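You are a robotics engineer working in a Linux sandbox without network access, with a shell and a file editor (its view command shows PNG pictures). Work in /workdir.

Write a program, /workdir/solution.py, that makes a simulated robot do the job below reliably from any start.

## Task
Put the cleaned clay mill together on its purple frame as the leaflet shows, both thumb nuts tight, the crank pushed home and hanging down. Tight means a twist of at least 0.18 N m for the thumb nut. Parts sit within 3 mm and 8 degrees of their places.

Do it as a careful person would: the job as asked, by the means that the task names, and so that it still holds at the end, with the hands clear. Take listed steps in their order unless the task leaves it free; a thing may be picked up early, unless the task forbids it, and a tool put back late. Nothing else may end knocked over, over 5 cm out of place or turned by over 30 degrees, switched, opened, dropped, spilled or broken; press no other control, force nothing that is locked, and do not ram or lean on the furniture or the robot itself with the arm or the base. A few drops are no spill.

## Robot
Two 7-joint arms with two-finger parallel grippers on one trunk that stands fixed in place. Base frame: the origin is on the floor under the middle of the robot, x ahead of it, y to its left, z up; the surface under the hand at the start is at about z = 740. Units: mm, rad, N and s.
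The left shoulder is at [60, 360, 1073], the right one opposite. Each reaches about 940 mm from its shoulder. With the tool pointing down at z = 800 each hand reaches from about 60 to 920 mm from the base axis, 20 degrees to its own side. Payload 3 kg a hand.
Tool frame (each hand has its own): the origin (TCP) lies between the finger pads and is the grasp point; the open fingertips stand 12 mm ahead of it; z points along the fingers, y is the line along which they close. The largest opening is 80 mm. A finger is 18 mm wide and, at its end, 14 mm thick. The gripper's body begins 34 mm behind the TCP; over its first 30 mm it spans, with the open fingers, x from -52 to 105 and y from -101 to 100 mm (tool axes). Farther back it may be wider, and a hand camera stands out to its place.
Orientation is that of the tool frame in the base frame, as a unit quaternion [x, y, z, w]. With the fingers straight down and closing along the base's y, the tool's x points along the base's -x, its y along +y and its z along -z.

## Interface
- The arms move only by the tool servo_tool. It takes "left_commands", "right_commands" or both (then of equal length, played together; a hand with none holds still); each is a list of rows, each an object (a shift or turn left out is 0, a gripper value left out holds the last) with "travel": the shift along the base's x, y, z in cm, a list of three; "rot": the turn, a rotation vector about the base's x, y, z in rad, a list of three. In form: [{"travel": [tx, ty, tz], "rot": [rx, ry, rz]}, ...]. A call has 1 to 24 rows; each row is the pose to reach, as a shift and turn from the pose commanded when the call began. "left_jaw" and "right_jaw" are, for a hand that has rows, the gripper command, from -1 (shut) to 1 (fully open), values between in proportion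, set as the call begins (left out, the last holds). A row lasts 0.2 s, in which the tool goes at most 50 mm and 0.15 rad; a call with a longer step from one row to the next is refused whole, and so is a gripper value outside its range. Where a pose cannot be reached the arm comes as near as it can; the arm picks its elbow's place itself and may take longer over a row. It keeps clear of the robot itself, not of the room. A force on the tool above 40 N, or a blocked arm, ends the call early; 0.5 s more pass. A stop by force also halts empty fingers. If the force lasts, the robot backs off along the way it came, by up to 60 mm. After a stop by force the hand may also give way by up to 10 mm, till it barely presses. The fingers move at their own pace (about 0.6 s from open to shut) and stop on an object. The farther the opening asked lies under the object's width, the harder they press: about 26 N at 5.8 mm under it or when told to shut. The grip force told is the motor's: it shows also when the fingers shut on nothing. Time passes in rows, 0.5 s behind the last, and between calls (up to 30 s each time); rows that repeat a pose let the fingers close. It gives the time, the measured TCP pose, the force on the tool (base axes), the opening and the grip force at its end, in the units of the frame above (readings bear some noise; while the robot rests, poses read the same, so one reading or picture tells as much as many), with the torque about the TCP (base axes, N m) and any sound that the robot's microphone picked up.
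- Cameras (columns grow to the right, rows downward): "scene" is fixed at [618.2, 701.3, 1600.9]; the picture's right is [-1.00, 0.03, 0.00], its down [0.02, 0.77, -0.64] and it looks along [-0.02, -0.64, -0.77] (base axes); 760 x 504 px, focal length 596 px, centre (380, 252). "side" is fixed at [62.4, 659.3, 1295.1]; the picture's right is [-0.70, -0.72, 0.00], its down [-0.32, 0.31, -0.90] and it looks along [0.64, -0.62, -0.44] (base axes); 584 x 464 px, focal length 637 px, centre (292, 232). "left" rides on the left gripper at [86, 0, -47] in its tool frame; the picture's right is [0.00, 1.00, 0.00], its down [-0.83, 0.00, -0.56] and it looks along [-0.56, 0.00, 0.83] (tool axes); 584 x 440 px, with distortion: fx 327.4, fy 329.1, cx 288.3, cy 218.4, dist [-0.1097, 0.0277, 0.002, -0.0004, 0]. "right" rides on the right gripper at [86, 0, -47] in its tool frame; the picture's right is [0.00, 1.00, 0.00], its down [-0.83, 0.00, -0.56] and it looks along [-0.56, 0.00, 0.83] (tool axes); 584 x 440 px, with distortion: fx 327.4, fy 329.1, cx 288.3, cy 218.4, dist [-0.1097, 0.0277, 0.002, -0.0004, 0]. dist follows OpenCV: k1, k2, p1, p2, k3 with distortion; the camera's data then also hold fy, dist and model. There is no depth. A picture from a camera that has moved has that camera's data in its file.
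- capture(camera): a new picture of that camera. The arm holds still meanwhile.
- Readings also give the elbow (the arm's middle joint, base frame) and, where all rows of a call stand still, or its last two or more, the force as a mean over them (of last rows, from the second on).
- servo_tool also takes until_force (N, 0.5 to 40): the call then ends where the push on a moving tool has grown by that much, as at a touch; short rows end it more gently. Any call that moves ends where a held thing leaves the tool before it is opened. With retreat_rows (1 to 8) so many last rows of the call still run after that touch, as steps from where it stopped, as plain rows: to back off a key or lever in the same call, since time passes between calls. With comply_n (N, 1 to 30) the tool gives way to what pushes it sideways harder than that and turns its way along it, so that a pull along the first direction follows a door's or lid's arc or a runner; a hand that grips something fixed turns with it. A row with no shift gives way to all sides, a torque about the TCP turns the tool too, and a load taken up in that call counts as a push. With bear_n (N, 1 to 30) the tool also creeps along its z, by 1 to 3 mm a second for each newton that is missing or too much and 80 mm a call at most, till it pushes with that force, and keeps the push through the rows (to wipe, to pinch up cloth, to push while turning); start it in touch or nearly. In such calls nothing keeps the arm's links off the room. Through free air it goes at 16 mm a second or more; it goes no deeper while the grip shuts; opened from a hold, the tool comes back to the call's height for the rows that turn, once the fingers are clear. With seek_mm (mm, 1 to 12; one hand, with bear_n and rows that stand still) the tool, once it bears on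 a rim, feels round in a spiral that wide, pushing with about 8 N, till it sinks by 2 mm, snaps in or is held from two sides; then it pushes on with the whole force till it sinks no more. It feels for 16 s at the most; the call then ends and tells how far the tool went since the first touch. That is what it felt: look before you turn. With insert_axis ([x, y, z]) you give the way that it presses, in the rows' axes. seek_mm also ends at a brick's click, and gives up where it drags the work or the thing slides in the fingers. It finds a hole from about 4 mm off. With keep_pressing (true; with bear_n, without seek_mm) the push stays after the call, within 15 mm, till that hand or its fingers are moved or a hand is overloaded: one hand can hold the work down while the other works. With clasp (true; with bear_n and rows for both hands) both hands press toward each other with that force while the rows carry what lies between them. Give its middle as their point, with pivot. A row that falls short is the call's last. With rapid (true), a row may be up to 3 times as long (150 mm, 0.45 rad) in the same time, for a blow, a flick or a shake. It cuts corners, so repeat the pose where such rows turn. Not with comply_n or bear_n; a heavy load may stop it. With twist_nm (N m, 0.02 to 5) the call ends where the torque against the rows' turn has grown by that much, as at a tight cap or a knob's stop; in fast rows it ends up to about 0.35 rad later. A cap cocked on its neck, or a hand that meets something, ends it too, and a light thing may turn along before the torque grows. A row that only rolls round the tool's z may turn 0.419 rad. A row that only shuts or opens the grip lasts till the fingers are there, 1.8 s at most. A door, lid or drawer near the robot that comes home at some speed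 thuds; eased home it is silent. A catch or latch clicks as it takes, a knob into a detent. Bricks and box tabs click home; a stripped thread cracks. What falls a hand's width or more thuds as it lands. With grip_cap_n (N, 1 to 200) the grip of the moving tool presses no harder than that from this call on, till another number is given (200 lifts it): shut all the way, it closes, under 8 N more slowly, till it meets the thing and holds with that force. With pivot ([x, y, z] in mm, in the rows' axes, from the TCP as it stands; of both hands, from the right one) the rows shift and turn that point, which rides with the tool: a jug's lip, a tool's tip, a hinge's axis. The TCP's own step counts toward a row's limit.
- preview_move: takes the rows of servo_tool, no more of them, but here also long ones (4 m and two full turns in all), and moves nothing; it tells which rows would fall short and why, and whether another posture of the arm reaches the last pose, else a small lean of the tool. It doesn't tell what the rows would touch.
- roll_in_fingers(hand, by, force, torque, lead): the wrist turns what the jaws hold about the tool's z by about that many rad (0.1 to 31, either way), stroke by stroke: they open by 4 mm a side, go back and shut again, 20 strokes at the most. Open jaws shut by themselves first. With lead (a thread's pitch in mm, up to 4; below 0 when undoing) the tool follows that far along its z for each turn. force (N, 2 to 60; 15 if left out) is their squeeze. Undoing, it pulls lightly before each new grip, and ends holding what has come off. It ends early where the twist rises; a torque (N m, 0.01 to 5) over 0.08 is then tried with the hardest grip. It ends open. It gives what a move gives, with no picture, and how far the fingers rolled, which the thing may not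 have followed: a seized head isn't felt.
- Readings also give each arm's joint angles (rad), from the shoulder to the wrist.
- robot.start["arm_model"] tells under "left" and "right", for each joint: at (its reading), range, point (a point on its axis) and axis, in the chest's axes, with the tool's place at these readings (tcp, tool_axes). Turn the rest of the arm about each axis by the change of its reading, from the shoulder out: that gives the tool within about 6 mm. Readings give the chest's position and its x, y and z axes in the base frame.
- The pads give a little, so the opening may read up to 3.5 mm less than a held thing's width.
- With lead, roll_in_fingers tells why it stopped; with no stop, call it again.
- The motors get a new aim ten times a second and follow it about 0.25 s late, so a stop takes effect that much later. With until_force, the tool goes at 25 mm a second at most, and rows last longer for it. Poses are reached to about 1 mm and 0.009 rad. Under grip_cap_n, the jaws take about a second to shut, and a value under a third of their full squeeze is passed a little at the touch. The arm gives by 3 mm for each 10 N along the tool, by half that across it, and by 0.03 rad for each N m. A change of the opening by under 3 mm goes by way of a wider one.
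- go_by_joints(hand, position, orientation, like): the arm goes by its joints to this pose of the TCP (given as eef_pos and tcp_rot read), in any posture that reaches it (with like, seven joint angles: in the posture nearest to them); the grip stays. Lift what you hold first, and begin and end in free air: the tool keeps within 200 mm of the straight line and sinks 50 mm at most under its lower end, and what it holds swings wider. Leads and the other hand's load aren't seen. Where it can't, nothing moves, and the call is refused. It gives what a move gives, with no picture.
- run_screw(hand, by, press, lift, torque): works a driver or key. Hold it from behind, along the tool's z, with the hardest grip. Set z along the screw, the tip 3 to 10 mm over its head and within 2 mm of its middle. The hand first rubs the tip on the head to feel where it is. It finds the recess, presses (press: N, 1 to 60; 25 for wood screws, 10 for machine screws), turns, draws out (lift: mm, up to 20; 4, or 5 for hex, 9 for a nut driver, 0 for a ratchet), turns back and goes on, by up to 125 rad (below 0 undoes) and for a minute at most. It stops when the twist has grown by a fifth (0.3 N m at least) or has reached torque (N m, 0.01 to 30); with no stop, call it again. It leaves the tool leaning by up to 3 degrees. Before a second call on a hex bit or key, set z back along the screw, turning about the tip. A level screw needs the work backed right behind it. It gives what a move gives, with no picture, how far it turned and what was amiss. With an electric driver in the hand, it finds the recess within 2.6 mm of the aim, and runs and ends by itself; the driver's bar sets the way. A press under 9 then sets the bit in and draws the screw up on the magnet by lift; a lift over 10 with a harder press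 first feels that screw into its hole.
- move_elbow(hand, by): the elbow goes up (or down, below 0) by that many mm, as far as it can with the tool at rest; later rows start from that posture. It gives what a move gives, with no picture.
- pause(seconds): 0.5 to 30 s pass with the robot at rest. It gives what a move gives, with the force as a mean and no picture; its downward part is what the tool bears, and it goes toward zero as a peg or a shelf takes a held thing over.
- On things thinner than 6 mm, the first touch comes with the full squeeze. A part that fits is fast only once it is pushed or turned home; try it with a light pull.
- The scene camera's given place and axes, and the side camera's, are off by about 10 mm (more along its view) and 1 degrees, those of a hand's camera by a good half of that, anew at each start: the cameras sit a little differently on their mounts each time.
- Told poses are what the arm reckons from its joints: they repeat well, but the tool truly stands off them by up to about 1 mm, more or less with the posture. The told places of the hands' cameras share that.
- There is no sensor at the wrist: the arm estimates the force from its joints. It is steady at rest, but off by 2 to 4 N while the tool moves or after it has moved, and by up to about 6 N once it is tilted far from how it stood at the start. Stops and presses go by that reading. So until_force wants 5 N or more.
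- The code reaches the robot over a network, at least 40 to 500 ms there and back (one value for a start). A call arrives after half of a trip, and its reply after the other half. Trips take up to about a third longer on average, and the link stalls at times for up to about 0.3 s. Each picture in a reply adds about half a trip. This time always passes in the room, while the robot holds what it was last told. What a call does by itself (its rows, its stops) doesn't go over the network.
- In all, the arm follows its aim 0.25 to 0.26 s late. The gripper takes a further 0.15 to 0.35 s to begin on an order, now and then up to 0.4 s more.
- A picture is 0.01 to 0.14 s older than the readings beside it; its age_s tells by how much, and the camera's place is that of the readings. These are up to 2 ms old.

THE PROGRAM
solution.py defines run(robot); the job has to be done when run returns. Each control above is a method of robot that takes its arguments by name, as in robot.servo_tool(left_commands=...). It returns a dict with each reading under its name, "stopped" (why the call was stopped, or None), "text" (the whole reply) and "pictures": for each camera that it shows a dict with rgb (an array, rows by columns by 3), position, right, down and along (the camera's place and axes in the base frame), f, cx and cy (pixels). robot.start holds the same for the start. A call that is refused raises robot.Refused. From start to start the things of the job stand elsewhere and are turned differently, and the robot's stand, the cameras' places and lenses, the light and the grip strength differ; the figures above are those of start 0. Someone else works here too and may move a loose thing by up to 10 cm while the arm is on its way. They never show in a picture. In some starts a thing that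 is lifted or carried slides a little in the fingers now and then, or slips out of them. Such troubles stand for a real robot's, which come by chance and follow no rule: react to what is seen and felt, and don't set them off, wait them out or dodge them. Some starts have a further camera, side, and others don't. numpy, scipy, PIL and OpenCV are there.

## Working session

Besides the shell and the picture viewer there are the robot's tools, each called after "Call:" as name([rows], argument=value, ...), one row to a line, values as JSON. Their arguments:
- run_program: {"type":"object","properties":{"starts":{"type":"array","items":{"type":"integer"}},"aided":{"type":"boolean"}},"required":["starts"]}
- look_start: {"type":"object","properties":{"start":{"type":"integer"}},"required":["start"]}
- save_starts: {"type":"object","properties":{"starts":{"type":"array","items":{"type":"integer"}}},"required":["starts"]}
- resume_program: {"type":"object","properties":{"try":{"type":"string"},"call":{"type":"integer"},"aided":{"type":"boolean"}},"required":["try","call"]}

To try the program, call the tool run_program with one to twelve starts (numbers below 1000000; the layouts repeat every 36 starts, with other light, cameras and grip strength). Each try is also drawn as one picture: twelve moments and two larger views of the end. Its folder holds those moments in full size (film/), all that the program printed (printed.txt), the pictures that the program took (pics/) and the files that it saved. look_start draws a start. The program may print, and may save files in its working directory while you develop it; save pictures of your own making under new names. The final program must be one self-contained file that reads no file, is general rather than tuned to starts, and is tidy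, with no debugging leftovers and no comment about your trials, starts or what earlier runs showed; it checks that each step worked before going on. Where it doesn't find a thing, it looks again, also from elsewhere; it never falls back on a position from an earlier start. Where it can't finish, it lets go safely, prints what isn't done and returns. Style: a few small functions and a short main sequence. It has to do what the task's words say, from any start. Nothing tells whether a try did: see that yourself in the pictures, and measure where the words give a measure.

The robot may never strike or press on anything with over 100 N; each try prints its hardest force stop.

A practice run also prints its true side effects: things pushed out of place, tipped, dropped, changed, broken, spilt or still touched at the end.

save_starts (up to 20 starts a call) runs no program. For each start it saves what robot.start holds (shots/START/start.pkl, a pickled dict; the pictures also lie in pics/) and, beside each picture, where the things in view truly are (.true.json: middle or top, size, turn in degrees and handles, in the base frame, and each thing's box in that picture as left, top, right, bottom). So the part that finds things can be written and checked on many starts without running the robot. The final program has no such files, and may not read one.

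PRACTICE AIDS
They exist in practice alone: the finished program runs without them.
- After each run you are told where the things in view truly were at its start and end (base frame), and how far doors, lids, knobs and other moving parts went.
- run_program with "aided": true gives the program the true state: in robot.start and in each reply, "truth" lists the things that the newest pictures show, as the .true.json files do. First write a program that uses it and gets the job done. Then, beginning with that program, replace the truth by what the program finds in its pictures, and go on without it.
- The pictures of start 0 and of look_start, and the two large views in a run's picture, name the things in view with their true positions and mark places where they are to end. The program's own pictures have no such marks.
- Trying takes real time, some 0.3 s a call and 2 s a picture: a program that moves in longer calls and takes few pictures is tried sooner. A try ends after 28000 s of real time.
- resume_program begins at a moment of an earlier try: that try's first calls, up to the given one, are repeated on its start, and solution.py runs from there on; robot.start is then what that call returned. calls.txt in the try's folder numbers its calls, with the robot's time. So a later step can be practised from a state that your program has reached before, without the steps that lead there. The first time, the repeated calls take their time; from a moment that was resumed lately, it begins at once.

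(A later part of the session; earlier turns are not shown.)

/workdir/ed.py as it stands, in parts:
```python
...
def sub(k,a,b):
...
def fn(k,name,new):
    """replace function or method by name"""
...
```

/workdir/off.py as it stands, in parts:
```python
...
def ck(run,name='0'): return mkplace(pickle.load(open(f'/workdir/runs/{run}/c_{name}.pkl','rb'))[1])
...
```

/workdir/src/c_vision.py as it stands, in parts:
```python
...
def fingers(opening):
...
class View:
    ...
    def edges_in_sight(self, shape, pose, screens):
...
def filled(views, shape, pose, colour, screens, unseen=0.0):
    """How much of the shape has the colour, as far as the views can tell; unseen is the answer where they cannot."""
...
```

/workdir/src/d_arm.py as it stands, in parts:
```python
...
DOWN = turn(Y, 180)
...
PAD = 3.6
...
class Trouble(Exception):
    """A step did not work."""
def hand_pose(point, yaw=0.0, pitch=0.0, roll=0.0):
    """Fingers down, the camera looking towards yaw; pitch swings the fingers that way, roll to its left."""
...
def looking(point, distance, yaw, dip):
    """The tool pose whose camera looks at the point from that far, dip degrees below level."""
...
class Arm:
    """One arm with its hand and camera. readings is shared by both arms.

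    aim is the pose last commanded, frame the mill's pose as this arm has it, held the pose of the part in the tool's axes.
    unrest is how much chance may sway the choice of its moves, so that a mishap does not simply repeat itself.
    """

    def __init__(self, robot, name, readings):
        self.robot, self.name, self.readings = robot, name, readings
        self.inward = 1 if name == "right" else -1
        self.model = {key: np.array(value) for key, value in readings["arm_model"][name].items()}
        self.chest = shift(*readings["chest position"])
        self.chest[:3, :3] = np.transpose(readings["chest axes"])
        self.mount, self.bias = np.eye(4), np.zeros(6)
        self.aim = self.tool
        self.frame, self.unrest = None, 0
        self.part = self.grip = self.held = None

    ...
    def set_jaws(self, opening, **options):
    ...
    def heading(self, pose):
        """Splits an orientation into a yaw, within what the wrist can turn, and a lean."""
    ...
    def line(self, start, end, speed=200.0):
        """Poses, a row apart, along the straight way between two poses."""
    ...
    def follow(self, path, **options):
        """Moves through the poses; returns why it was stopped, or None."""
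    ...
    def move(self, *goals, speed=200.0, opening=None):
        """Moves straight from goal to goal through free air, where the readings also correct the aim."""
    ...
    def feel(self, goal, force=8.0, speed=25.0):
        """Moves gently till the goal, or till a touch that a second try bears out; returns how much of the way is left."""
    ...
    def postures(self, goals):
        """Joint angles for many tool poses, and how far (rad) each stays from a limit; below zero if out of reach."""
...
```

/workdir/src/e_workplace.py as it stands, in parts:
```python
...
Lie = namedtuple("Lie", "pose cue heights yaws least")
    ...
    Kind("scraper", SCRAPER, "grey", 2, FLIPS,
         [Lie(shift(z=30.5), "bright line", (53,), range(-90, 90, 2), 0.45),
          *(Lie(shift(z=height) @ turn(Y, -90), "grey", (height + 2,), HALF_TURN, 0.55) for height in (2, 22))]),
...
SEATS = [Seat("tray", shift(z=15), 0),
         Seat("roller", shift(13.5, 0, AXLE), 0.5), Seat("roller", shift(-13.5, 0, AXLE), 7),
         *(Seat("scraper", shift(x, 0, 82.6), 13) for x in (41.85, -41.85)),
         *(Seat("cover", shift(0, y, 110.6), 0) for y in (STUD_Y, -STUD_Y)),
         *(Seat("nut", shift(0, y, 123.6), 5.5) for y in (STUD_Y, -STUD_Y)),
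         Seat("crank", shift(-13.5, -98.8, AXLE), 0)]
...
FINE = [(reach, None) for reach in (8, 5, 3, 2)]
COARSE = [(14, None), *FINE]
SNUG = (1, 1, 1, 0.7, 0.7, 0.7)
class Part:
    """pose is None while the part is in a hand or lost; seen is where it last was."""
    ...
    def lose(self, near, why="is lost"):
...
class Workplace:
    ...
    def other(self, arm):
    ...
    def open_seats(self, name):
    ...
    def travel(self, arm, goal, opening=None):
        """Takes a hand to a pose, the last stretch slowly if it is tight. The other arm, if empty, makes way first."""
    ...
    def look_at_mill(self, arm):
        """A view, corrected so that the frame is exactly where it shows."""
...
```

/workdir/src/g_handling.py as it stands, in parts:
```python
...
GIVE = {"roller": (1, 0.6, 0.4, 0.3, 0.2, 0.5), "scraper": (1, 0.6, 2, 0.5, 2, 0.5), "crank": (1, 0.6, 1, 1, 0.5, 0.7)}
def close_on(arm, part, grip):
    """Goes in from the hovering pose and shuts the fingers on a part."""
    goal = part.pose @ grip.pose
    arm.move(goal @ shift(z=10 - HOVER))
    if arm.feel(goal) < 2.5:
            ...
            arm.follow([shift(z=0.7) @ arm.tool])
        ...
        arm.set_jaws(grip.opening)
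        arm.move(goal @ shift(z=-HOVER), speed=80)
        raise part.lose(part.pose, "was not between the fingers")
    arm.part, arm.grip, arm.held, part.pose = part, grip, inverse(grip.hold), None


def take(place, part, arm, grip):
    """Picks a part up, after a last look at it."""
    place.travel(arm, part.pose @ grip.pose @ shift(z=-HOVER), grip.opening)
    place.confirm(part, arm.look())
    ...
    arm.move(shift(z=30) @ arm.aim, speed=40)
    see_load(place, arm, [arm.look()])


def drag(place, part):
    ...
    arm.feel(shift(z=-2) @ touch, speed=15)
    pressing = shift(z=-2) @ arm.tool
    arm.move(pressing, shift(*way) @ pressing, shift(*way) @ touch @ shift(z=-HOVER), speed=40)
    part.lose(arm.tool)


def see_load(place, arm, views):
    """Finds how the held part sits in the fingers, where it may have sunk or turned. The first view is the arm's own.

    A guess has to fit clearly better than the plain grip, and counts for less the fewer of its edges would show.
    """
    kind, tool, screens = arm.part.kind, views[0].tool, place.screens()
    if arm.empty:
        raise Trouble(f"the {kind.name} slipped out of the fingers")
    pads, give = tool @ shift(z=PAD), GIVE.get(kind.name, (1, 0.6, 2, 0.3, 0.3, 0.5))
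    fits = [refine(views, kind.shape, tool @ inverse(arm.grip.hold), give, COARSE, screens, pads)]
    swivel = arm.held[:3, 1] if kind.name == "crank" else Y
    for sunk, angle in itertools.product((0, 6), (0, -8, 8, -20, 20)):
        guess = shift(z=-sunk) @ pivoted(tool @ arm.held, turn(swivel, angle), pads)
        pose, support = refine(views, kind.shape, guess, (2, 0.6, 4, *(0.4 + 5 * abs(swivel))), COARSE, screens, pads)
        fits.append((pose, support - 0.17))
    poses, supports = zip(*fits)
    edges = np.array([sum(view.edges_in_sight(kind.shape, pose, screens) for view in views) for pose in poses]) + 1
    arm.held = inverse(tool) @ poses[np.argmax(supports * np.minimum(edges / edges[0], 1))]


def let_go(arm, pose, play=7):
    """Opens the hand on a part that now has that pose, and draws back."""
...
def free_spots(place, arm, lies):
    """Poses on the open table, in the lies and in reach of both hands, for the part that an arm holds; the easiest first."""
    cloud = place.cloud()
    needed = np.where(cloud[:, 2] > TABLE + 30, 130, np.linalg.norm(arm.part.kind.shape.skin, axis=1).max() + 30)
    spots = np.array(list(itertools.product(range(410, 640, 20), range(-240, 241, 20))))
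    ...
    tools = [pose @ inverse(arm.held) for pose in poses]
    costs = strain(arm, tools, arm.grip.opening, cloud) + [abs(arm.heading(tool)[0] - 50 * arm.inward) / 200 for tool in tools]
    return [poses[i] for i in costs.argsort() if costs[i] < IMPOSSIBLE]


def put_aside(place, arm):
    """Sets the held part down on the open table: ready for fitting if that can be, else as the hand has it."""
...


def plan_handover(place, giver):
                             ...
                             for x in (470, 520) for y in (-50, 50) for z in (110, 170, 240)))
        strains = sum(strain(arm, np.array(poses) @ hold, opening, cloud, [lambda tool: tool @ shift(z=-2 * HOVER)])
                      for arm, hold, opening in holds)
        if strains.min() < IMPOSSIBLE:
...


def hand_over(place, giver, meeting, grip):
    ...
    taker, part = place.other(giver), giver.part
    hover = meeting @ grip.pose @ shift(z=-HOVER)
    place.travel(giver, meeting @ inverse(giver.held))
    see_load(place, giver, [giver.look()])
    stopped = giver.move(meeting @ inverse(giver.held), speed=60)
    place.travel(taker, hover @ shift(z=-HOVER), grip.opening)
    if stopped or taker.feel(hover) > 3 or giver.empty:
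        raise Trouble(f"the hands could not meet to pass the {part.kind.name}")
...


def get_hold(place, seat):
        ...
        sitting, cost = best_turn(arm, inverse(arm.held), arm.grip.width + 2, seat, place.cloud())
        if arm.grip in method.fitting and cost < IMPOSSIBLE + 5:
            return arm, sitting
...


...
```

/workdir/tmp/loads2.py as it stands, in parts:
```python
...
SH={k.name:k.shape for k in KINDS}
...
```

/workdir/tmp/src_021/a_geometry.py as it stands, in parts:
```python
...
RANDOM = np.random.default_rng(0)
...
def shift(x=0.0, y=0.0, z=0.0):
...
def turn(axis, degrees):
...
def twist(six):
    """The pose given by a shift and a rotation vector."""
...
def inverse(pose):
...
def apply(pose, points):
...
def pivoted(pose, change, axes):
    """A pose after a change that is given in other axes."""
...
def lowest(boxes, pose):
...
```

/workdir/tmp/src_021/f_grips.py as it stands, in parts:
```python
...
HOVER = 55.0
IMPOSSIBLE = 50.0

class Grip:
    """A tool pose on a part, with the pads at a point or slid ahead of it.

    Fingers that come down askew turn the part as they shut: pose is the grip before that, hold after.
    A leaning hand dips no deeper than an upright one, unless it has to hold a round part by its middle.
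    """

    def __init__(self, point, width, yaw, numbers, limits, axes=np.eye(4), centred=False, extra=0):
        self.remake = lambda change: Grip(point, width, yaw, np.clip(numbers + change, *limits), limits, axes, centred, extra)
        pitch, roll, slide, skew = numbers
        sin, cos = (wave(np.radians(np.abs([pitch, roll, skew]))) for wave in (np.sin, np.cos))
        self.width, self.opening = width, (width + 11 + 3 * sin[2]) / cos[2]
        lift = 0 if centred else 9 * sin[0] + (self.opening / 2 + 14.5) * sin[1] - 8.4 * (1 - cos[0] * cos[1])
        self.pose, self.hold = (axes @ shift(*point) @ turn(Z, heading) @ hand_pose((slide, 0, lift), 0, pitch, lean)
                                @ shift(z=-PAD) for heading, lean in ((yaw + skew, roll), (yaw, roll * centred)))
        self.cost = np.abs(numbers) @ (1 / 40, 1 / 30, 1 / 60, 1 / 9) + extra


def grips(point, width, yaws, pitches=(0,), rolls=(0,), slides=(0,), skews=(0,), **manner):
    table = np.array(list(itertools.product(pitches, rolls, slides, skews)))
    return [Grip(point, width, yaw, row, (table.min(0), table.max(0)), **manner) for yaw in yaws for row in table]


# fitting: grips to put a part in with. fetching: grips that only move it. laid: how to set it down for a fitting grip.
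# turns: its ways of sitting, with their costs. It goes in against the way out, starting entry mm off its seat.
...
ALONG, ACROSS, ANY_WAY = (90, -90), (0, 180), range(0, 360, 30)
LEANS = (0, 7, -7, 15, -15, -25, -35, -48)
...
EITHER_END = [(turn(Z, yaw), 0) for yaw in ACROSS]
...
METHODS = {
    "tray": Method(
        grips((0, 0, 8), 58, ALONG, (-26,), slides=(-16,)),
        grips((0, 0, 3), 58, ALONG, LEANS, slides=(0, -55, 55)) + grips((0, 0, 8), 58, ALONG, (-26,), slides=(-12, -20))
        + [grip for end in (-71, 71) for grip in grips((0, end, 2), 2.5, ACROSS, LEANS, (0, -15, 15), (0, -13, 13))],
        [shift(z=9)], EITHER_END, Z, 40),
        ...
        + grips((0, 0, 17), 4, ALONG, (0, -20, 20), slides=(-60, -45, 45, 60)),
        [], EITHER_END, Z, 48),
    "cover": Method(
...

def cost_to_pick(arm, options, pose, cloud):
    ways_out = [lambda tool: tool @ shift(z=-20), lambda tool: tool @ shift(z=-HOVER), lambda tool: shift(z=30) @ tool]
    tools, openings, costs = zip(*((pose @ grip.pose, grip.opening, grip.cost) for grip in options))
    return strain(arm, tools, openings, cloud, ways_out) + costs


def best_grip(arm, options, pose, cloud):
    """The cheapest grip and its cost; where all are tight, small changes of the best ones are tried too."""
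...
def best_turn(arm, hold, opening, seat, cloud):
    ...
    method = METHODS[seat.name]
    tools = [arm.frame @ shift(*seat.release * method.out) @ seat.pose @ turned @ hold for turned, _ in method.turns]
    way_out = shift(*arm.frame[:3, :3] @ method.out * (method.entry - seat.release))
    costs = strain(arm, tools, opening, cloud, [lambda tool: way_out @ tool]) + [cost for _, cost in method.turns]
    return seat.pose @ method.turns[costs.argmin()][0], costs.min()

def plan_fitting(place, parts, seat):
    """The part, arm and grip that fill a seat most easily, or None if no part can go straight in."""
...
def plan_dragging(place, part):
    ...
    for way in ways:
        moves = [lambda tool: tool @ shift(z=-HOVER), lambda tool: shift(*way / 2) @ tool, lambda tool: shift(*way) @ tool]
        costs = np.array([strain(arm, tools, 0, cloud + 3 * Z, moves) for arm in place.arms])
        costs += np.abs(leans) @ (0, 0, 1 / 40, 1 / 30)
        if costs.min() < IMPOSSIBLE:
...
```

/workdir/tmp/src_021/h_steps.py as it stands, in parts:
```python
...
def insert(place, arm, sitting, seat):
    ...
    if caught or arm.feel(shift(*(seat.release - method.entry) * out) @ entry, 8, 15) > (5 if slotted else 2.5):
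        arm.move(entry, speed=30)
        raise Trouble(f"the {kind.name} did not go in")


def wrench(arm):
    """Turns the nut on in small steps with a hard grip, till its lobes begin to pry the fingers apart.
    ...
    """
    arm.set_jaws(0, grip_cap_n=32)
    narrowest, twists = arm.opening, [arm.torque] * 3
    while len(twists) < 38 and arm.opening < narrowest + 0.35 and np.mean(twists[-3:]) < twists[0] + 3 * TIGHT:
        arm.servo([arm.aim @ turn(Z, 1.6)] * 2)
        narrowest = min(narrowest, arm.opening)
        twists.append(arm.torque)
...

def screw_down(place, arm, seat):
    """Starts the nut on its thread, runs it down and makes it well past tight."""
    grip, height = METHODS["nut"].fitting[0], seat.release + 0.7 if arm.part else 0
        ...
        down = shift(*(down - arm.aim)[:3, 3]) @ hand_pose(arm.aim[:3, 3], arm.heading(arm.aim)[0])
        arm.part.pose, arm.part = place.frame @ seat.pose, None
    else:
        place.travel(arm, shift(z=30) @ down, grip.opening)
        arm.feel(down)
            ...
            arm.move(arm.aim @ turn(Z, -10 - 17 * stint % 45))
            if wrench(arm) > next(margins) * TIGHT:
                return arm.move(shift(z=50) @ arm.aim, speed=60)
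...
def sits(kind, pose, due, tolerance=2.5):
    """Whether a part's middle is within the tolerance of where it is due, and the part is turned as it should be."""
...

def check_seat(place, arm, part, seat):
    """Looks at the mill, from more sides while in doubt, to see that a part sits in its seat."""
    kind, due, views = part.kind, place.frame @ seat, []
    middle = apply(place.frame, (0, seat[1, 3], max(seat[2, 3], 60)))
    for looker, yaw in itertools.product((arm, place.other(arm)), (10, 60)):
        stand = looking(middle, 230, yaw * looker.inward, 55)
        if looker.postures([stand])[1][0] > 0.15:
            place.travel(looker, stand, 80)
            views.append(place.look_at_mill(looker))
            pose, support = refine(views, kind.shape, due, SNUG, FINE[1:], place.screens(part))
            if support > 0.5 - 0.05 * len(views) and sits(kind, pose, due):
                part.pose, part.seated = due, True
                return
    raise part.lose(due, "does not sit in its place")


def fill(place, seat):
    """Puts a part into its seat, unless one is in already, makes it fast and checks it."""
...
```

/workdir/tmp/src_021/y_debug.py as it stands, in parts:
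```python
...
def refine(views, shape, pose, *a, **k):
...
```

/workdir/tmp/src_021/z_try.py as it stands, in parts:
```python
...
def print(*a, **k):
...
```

```bash
cd /workdir && sed -n '1,10p' tmp/loads2.py > tmp/loads3.py && cat >> tmp/loads3.py <<'E'
R=[r for r in R if r['err'].min()<3.5]
for p in (1,2,3):
  for mg in (.04,.08,.12,.17,.22):
    f=lambda r:(r['sup']**p-mg*m)*np.minimum(r['e']/r['e'][0],1)
    print(p,mg,*(f"{k[:3]} {sum(1 for i in b if i==0)}+{sum(1 for i in b if i)}" for k in SH for b in [[np.argmax(f(r)) for r in R if r['kind']==k and r['err'][np.argmax(f(r))]>r['err'].min()+1.5]]))
f=lambda r:(r['sup']**2-.17*m)*np.minimum(r['e']/r['e'][0],1)
for r in R:
    i=np.argmax(f(r)); j=r['err'].argmin()
    if r['err'][i]>r['err'][j]+1.5 and i: print('   ',r['kind'],r['run'],r['n'],i,'e%.1f s%.2f n%d'%(r['err'][i],r['sup'][i],r['e'][i]),'best',j,'e%.1f s%.2f n%d'%(r['err'][j],r['sup'][j],r['e'][j]),'nom e%.1f s%.2f n%d'%(r['err'][0],r['sup'][0],r['e'][0]))
E
python - < tmp/loads3.py
```

```text
1 0.04 tra 1+11 cov 0+1 rol 14+7 cra 0+0 scr 3+2 nut 0+0
1 0.08 tra 1+5 cov 0+0 rol 17+4 cra 0+0 scr 3+2 nut 0+0
1 0.12 tra 4+2 cov 0+0 rol 21+1 cra 0+0 scr 3+1 nut 1+0
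1 0.17 tra 12+2 cov 0+0 rol 26+0 cra 0+0 scr 3+1 nut 1+0
1 0.22 tra 15+1 cov 0+0 rol 26+0 cra 0+0 scr 3+0 nut 1+0
2 0.04 tra 1+12 cov 0+2 rol 14+9 cra 0+0 scr 3+7 nut 0+0
2 0.08 tra 1+10 cov 0+1 rol 14+6 cra 0+0 scr 3+2 nut 0+0
2 0.12 tra 1+8 cov 0+1 rol 18+2 cra 0+0 scr 3+2 nut 1+0
2 0.17 tra 1+4 cov 0+0 rol 23+0 cra 0+0 scr 3+1 nut 1+0
2 0.22 tra 4+2 cov 0+0 rol 26+0 cra 0+0 scr 3+1 nut 1+0
3 0.04 tra 0+14 cov 0+2 rol 14+10 cra 0+2 scr 2+9 nut 0+0
3 0.08 tra 1+12 cov 0+1 rol 15+4 cra 0+2 scr 3+4 nut 0+0
3 0.12 tra 1+10 cov 0+1 rol 18+1 cra 0+1 scr 3+2 nut 1+0
3 0.17 tra 1+7 cov 0+1 rol 25+0 cra 0+1 scr 3+1 nut 1+0
3 0.22 tra 1+5 cov 0+0 rol 26+0 cra 0+0 scr 3+1 nut 1+0
    tray 018_start33 39 5 e3.0 s0.99 n76 best 0 e1.5 s0.77 n75 nom e1.5 s0.77 n75
    tray 020_start119 39 6 e2.7 s0.94 n67 best 0 e1.0 s0.85 n66 nom e1.0 s0.85 n66
    tray 020_start119 42 8 e2.3 s0.98 n67 best 0 e0.7 s0.87 n67 nom e0.7 s0.87 n67
    scraper 020_start126 108 3 e10.2 s0.94 n46 best 0 e2.3 s0.74 n46 nom e2.3 s0.74 n46
    tray 021_start132 122 9 e7.0 s0.97 n91 best 2 e0.8 s0.82 n80 nom e2.1 s0.59 n98
```

```bash
cd /workdir && cat > tmp/e4.py <<'E'
from ed import *
fn('g','see_load','''
def see_load(place, arm, views):
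    """Finds how the held part sits in the fingers, where it may have sunk or turned. The first view is the arm's own.

    A guess has to fit clearly better than the plain grip, and counts for less the fewer of its edges would show.
    """
    kind, tool, screens = arm.part.kind, views[0].tool, place.screens()
    if arm.empty:
        raise Trouble(f"the {kind.name} slipped out of the fingers")
    pads = tool @ shift(z=PAD)
    guesses = [(tool @ inverse(arm.grip.hold), GIVE.get(kind.name, (1, 0.6, 2, 0.3, 0.3, 0.5)))]
    guesses += [(shift(z=-sunk) @ pivoted(tool @ arm.held, turn(Y, angle), pads), (2, 0.6, 4, 0.4, 5.4, 0.4))
                for sunk in (0, 6) for angle in (0, -8, 8, -20, 20)]
    poses, supports = zip(*(refine(views, kind.shape, *guess, COARSE, screens, pads) for guess in guesses))
    edges = np.array([sum(view.edges_in_sight(kind.shape, pose, screens) for view in views) for pose in poses]) + 1
    ratings = (np.square(supports) - 0.17 * np.sign(range(len(poses)))) * np.minimum(edges / edges[0], 1)
    arm.held = inverse(tool) @ poses[ratings.argmax()]
''')
# ---- grips that come down plumb
fn('f','Grip','''
class Grip:
    """A tool pose on a part, with the pads at a point or slid ahead of it.

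    Fingers that come down askew turn the part as they shut: pose is the grip before that, hold after.
    A leaning hand dips no deeper than an upright one, unless it has to hold a round part by its middle.
    """

    def __init__(self, point, width, yaw, numbers, limits, axes=np.eye(4), centred=False, plumb=False, extra=0):
        self.remake = lambda change: Grip(point, width, yaw, np.clip(numbers + change, *limits), limits,
                                          axes, centred, plumb, extra)
        pitch, roll, slide, skew = numbers
        sin, cos = (wave(np.radians(np.abs([pitch, roll, skew]))) for wave in (np.sin, np.cos))
        self.width, self.opening = width, (width + 11 + 3 * sin[2]) / cos[2]
        lift = 0 if centred else 9 * sin[0] + (self.opening / 2 + 14.5) * sin[1] - 8.4 * (1 - cos[0] * cos[1])
        self.pose, self.hold = (axes @ shift(*point) @ turn(Z, heading) @ hand_pose((slide, 0, lift), 0, pitch, lean)
                                @ shift(z=-PAD) for heading, lean in ((yaw + skew, roll), (yaw, roll * centred)))
        self.back = Z if plumb else -self.pose[:3, 2]
        self.cost = np.abs(numbers) @ (1 / 40, 1 / 30, 1 / 60, 1 / 9) + extra

    def off(self, distance):
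        """The tool's pose so far back on its way in."""
        return shift(*distance * self.back) @ self.pose
''')
sub('f','''        grips((0, 0, 8), 58, ALONG, (-26,), slides=(-16,)),
        grips((0, 0, 3), 58, ALONG, LEANS, slides=(0, -55, 55)) + grips((0, 0, 8), 58, ALONG, (-26,), slides=(-12, -20))
''','''        [grip for plumb in (False, True) for grip in grips((0, 0, 8), 58, ALONG, (-26,), (0,), (-16,), plumb=plumb)],
        grips((0, 0, 3), 58, ALONG, LEANS, slides=(0, -55, 55))
        + grips((0, 0, 8), 58, ALONG, (-22, -28), (0,), (-8, -22), plumb=True)
''')
fn('f','strain','''
def strain(arm, moves, openings, cloud):
    """How tight a fit each move, given as a few tool poses, is for the arm."""
    moves, openings = np.asarray(moves), np.broadcast_to(openings, len(moves))
    total = 1e4 * (moves[:, 0, 2, 2] > 0.3)
    for tools in moves.swapaxes(0, 1):
        left = np.flatnonzero(total < IMPOSSIBLE + 20)
        if len(left):
            room, spare = arm.room(tools[left], openings[left], cloud)
            tight = 3 * np.exp(-room / 4) + 3 * np.exp(-spare / 0.2) + IMPOSSIBLE * ((room < 0.2) | (spare < 0.01))
            total[left] = np.maximum(total[left], tight)
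    return total + arm.unrest * RANDOM.random(len(total))
''')
fn('f','cost_to_pick','''
def cost_to_pick(arm, options, pose, cloud):
    moves = [[pose @ grip.off(back) for back in (0, 20, HOVER)] + [shift(z=30) @ pose @ grip.pose] for grip in options]
    return strain(arm, moves, [grip.opening for grip in options], cloud) + [grip.cost for grip in options]
''')
sub('f','''    tools = [arm.frame @ shift(*seat.release * method.out) @ seat.pose @ turned @ hold for turned, _ in method.turns]
    way_out = shift(*arm.frame[:3, :3] @ method.out * (method.entry - seat.release))
    costs = strain(arm, tools, opening, cloud, [lambda tool: way_out @ tool]) + [cost for _, cost in method.turns]
''','''    moves = [[arm.frame @ shift(*off * method.out) @ seat.pose @ turned @ hold for off in (seat.release, method.entry)]
             for turned, _ in method.turns]
    costs = strain(arm, moves, opening, cloud) + [cost for _, cost in method.turns]
''')
sub('f','''        moves = [lambda tool: tool @ shift(z=-HOVER), lambda tool: shift(*way / 2) @ tool, lambda tool: shift(*way) @ tool]
        costs = np.array([strain(arm, tools, 0, cloud + 3 * Z, moves) for arm in place.arms])
''','''        moves = [[tool, tool @ shift(z=-HOVER), shift(*way / 2) @ tool, shift(*way) @ tool] for tool in tools]
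        costs = np.array([strain(arm, moves, 0, cloud + 3 * Z) for arm in place.arms])
''')
sub('f','''        [], EITHER_END, Z, 48),''','''        [shift(z=22.5)], EITHER_END, Z, 48),''')
sub('e','''         [Lie(shift(z=30.5), "bright line", (53,), range(-90, 90, 2), 0.45),''','''         [*(Lie(shift(z=height), "bright line", (height + 22.5,), range(-90, 90, 2), 0.45) for height in (30.5, 22.5)),''')
sub('g','arm.move(goal @ shift(z=10 - HOVER))','arm.move(part.pose @ grip.off(HOVER - 10))')
sub('g','arm.move(goal @ shift(z=-HOVER), speed=80)','arm.move(part.pose @ grip.off(HOVER), speed=80)')
sub('g','arm.part, arm.grip, arm.held, part.pose = part, grip, inverse(grip.hold), None','arm.part, arm.grip, arm.held, arm.misses, part.pose = part, grip, inverse(grip.hold), 0, None')
sub('g','place.travel(arm, part.pose @ grip.pose @ shift(z=-HOVER), grip.opening)','place.travel(arm, part.pose @ grip.off(HOVER), grip.opening)')
sub('g','''    costs = strain(arm, tools, arm.grip.opening, cloud) + [abs(arm.heading(tool)[0] - 50 * arm.inward) / 200 for tool in tools]
''','''    costs = strain(arm, [[tool] for tool in tools], arm.grip.opening, cloud)
    costs += [abs(arm.heading(tool)[0] - 50 * arm.inward) / 200 for tool in tools]
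''')
sub('g','''        strains = sum(strain(arm, np.array(poses) @ hold, opening, cloud, [lambda tool: tool @ shift(z=-2 * HOVER)])
''','''        strains = sum(strain(arm, [[pose @ hold, pose @ hold @ shift(z=-2 * HOVER)] for pose in poses], opening, cloud)
''')
sub('g','''    hover = meeting @ grip.pose @ shift(z=-HOVER)
''','')
sub('g','''    place.travel(taker, hover @ shift(z=-HOVER), grip.opening)
    if stopped or taker.feel(hover) > 3 or giver.empty:''','''    place.travel(taker, meeting @ grip.off(2 * HOVER), grip.opening)
    if stopped or taker.feel(meeting @ grip.off(HOVER)) > 3 or giver.empty:''')
# ---- gentle drag
sub('g','''    pressing = shift(z=-2) @ arm.tool
    arm.move(pressing, shift(*way) @ pressing, shift(*way) @ touch @ shift(z=-HOVER), speed=40)
''','''    pressing = shift(z=-2) @ arm.tool
    arm.follow([pressing, *arm.line(pressing, shift(*way) @ pressing, 25)], until_force=16)
    arm.move(arm.aim @ shift(z=-HOVER), speed=60)
''')
# ---- put_aside always finds a way
fn('g','put_aside','''
def lowered(arm, tool):
    """How the held part lies when a hand that is turned like that has brought it down to the table."""
    tool = shift(*-(tool @ arm.held)[:3, 3]) @ tool
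    bottom = min(lowest(arm.part.kind.shape.bounds, tool @ arm.held), lowest(fingers(arm.grip.opening), tool))
    return shift(z=2 - bottom) @ tool @ arm.held


def put_aside(place, arm):
    """Sets the held part down on the open table: ready for fitting if that can be, else as the hand has it."""
    part, kind, method = arm.part, arm.part.kind, METHODS[arm.part.kind.name]
    for lies in (method.laid, method.tipped, [lowered(arm, arm.aim)], [lowered(arm, DOWN)]):
        spots = free_spots(place, arm, lies)
        if spots:
            break
    else:
        raise Trouble(f"there is no room to set the {kind.name} down")
    ready, seat = spots[:36] if lies is method.laid else [], place.open_seats(kind.name)[0]
    spot = next((spot for spot in ready if plan_fitting(place, [Part(kind, spot)], seat)), spots[0])
    place.travel(arm, shift(z=30) @ spot @ inverse(arm.held))
    arm.feel(spot @ inverse(arm.held), speed=18)
    let_go(arm, spot, 10)
    if not ready:
        part.lose(spot)
''')
sub('g','''    cloud = place.cloud()
    needed =''','''    if not lies:
        return []
    cloud = place.cloud()
    needed =''')
sub('g','if arm.grip in method.fitting and cost < IMPOSSIBLE + 5:','if arm.grip in method.fitting and cost < IMPOSSIBLE + 5 and arm.misses < 3:')
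sub('d','self.frame, self.unrest = None, 0','self.frame, self.unrest, self.misses = None, 0, 0')
sub('d','''    unrest is how much''','''    misses counts how often that part has failed to go in since it was taken.
    unrest is how much''')
sub('h','''        arm.move(entry, speed=30)
''','''        arm.move(entry, speed=30)
        arm.misses += 1
''')
# ---- a nut that is gone
sub('h','def wrench(arm):','def wrench(arm, nut):')
sub('h','''    arm.set_jaws(0, grip_cap_n=32)
''','''    arm.set_jaws(0, grip_cap_n=32)
    if not 24 < arm.opening < 30:
        arm.set_jaws(38, grip_cap_n=200)
        raise nut.lose(arm.tool, "has left its stud")
''')
sub('h','def screw_down(place, arm, seat):','def screw_down(place, arm, nut, seat):')
sub('h','''        arm.part.pose, arm.part = place.frame @ seat.pose, None
    else:
        place.travel(arm, shift(z=30) @ down''','''        nut.pose, arm.part = place.frame @ seat.pose, None
    else:
        place.travel(arm, shift(z=30) @ down''')
sub('h','if wrench(arm) > next','if wrench(arm, nut) > next')
sub('h','screw_down(place, arm, seat)\n    elif','screw_down(place, arm, part, seat)\n    elif')
fn('h','check_seat','''
def check_seat(place, arm, part, seat):
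    """Looks at the mill, from more sides while in doubt, to see that a part sits in its seat."""
    kind, due, screens = part.kind, place.frame @ seat, place.screens(part)
    middle = apply(place.frame, (0, seat[1, 3], max(seat[2, 3], 60)))
    for looker, yaw in itertools.product((arm, place.other(arm)), (10, 60)):
        stand = looking(middle, 230, yaw * looker.inward, 55)
        if looker.postures([stand])[1][0] > 0.15:
            place.travel(looker, stand, 80)
            views = [place.look_at_mill(looker)]
            pose, support = refine(views, kind.shape, due, SNUG, FINE[1:], screens)
            support *= filled(views, kind.shape, pose, kind.colour, screens, 1)
            if support > (0.62 if kind.name == "scraper" else 0.3) and sits(kind, pose, due):
                part.pose, part.seated = due, True
                return
    raise part.lose(due, "does not sit in its place")
''')
E
python - < tmp/e4.py && ./build.sh && cat > tmp/q.py <<'E'
from off import *
pl=ck('021_start132'); tray=pl.parts[0]; A=pl.arms[1]
for pose in (twist([707.05,-98.31,753.67,*np.radians([1.18,1,-.21])]),twist([705.03,-96.58,756,*np.radians([-.41,-.46,1.74])]),twist([705.54,-96.39,753.29,*np.radians([-.79,-.37,-178.81])]),pl.frame@SEATS[0].pose):
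    tray.pose=pose; print(cost_to_pick(A,METHODS['tray'].fitting,pose,pl.cloud()),best_grip(A,METHODS['tray'].fetching,pose,pl.cloud())[1])
E
python - < tmp/q.py; ./build.sh src/y_debug.py src/z_try.py
```

```text
[61.3 69.5  3.1  3.2] 2.3490179262850535
[81.7 56.6  3.   3. ] 2.2087102193726
[58.9 80.6  3.1  3.5] 2.4967217891872737
[64.9 64.9  1.9  2. ] 2.203553690248842
```

```bash
cd /workdir && ./build.sh src/y_debug.py src/z_try.py && grep -c "misses" solution.py
```

```text
5
```

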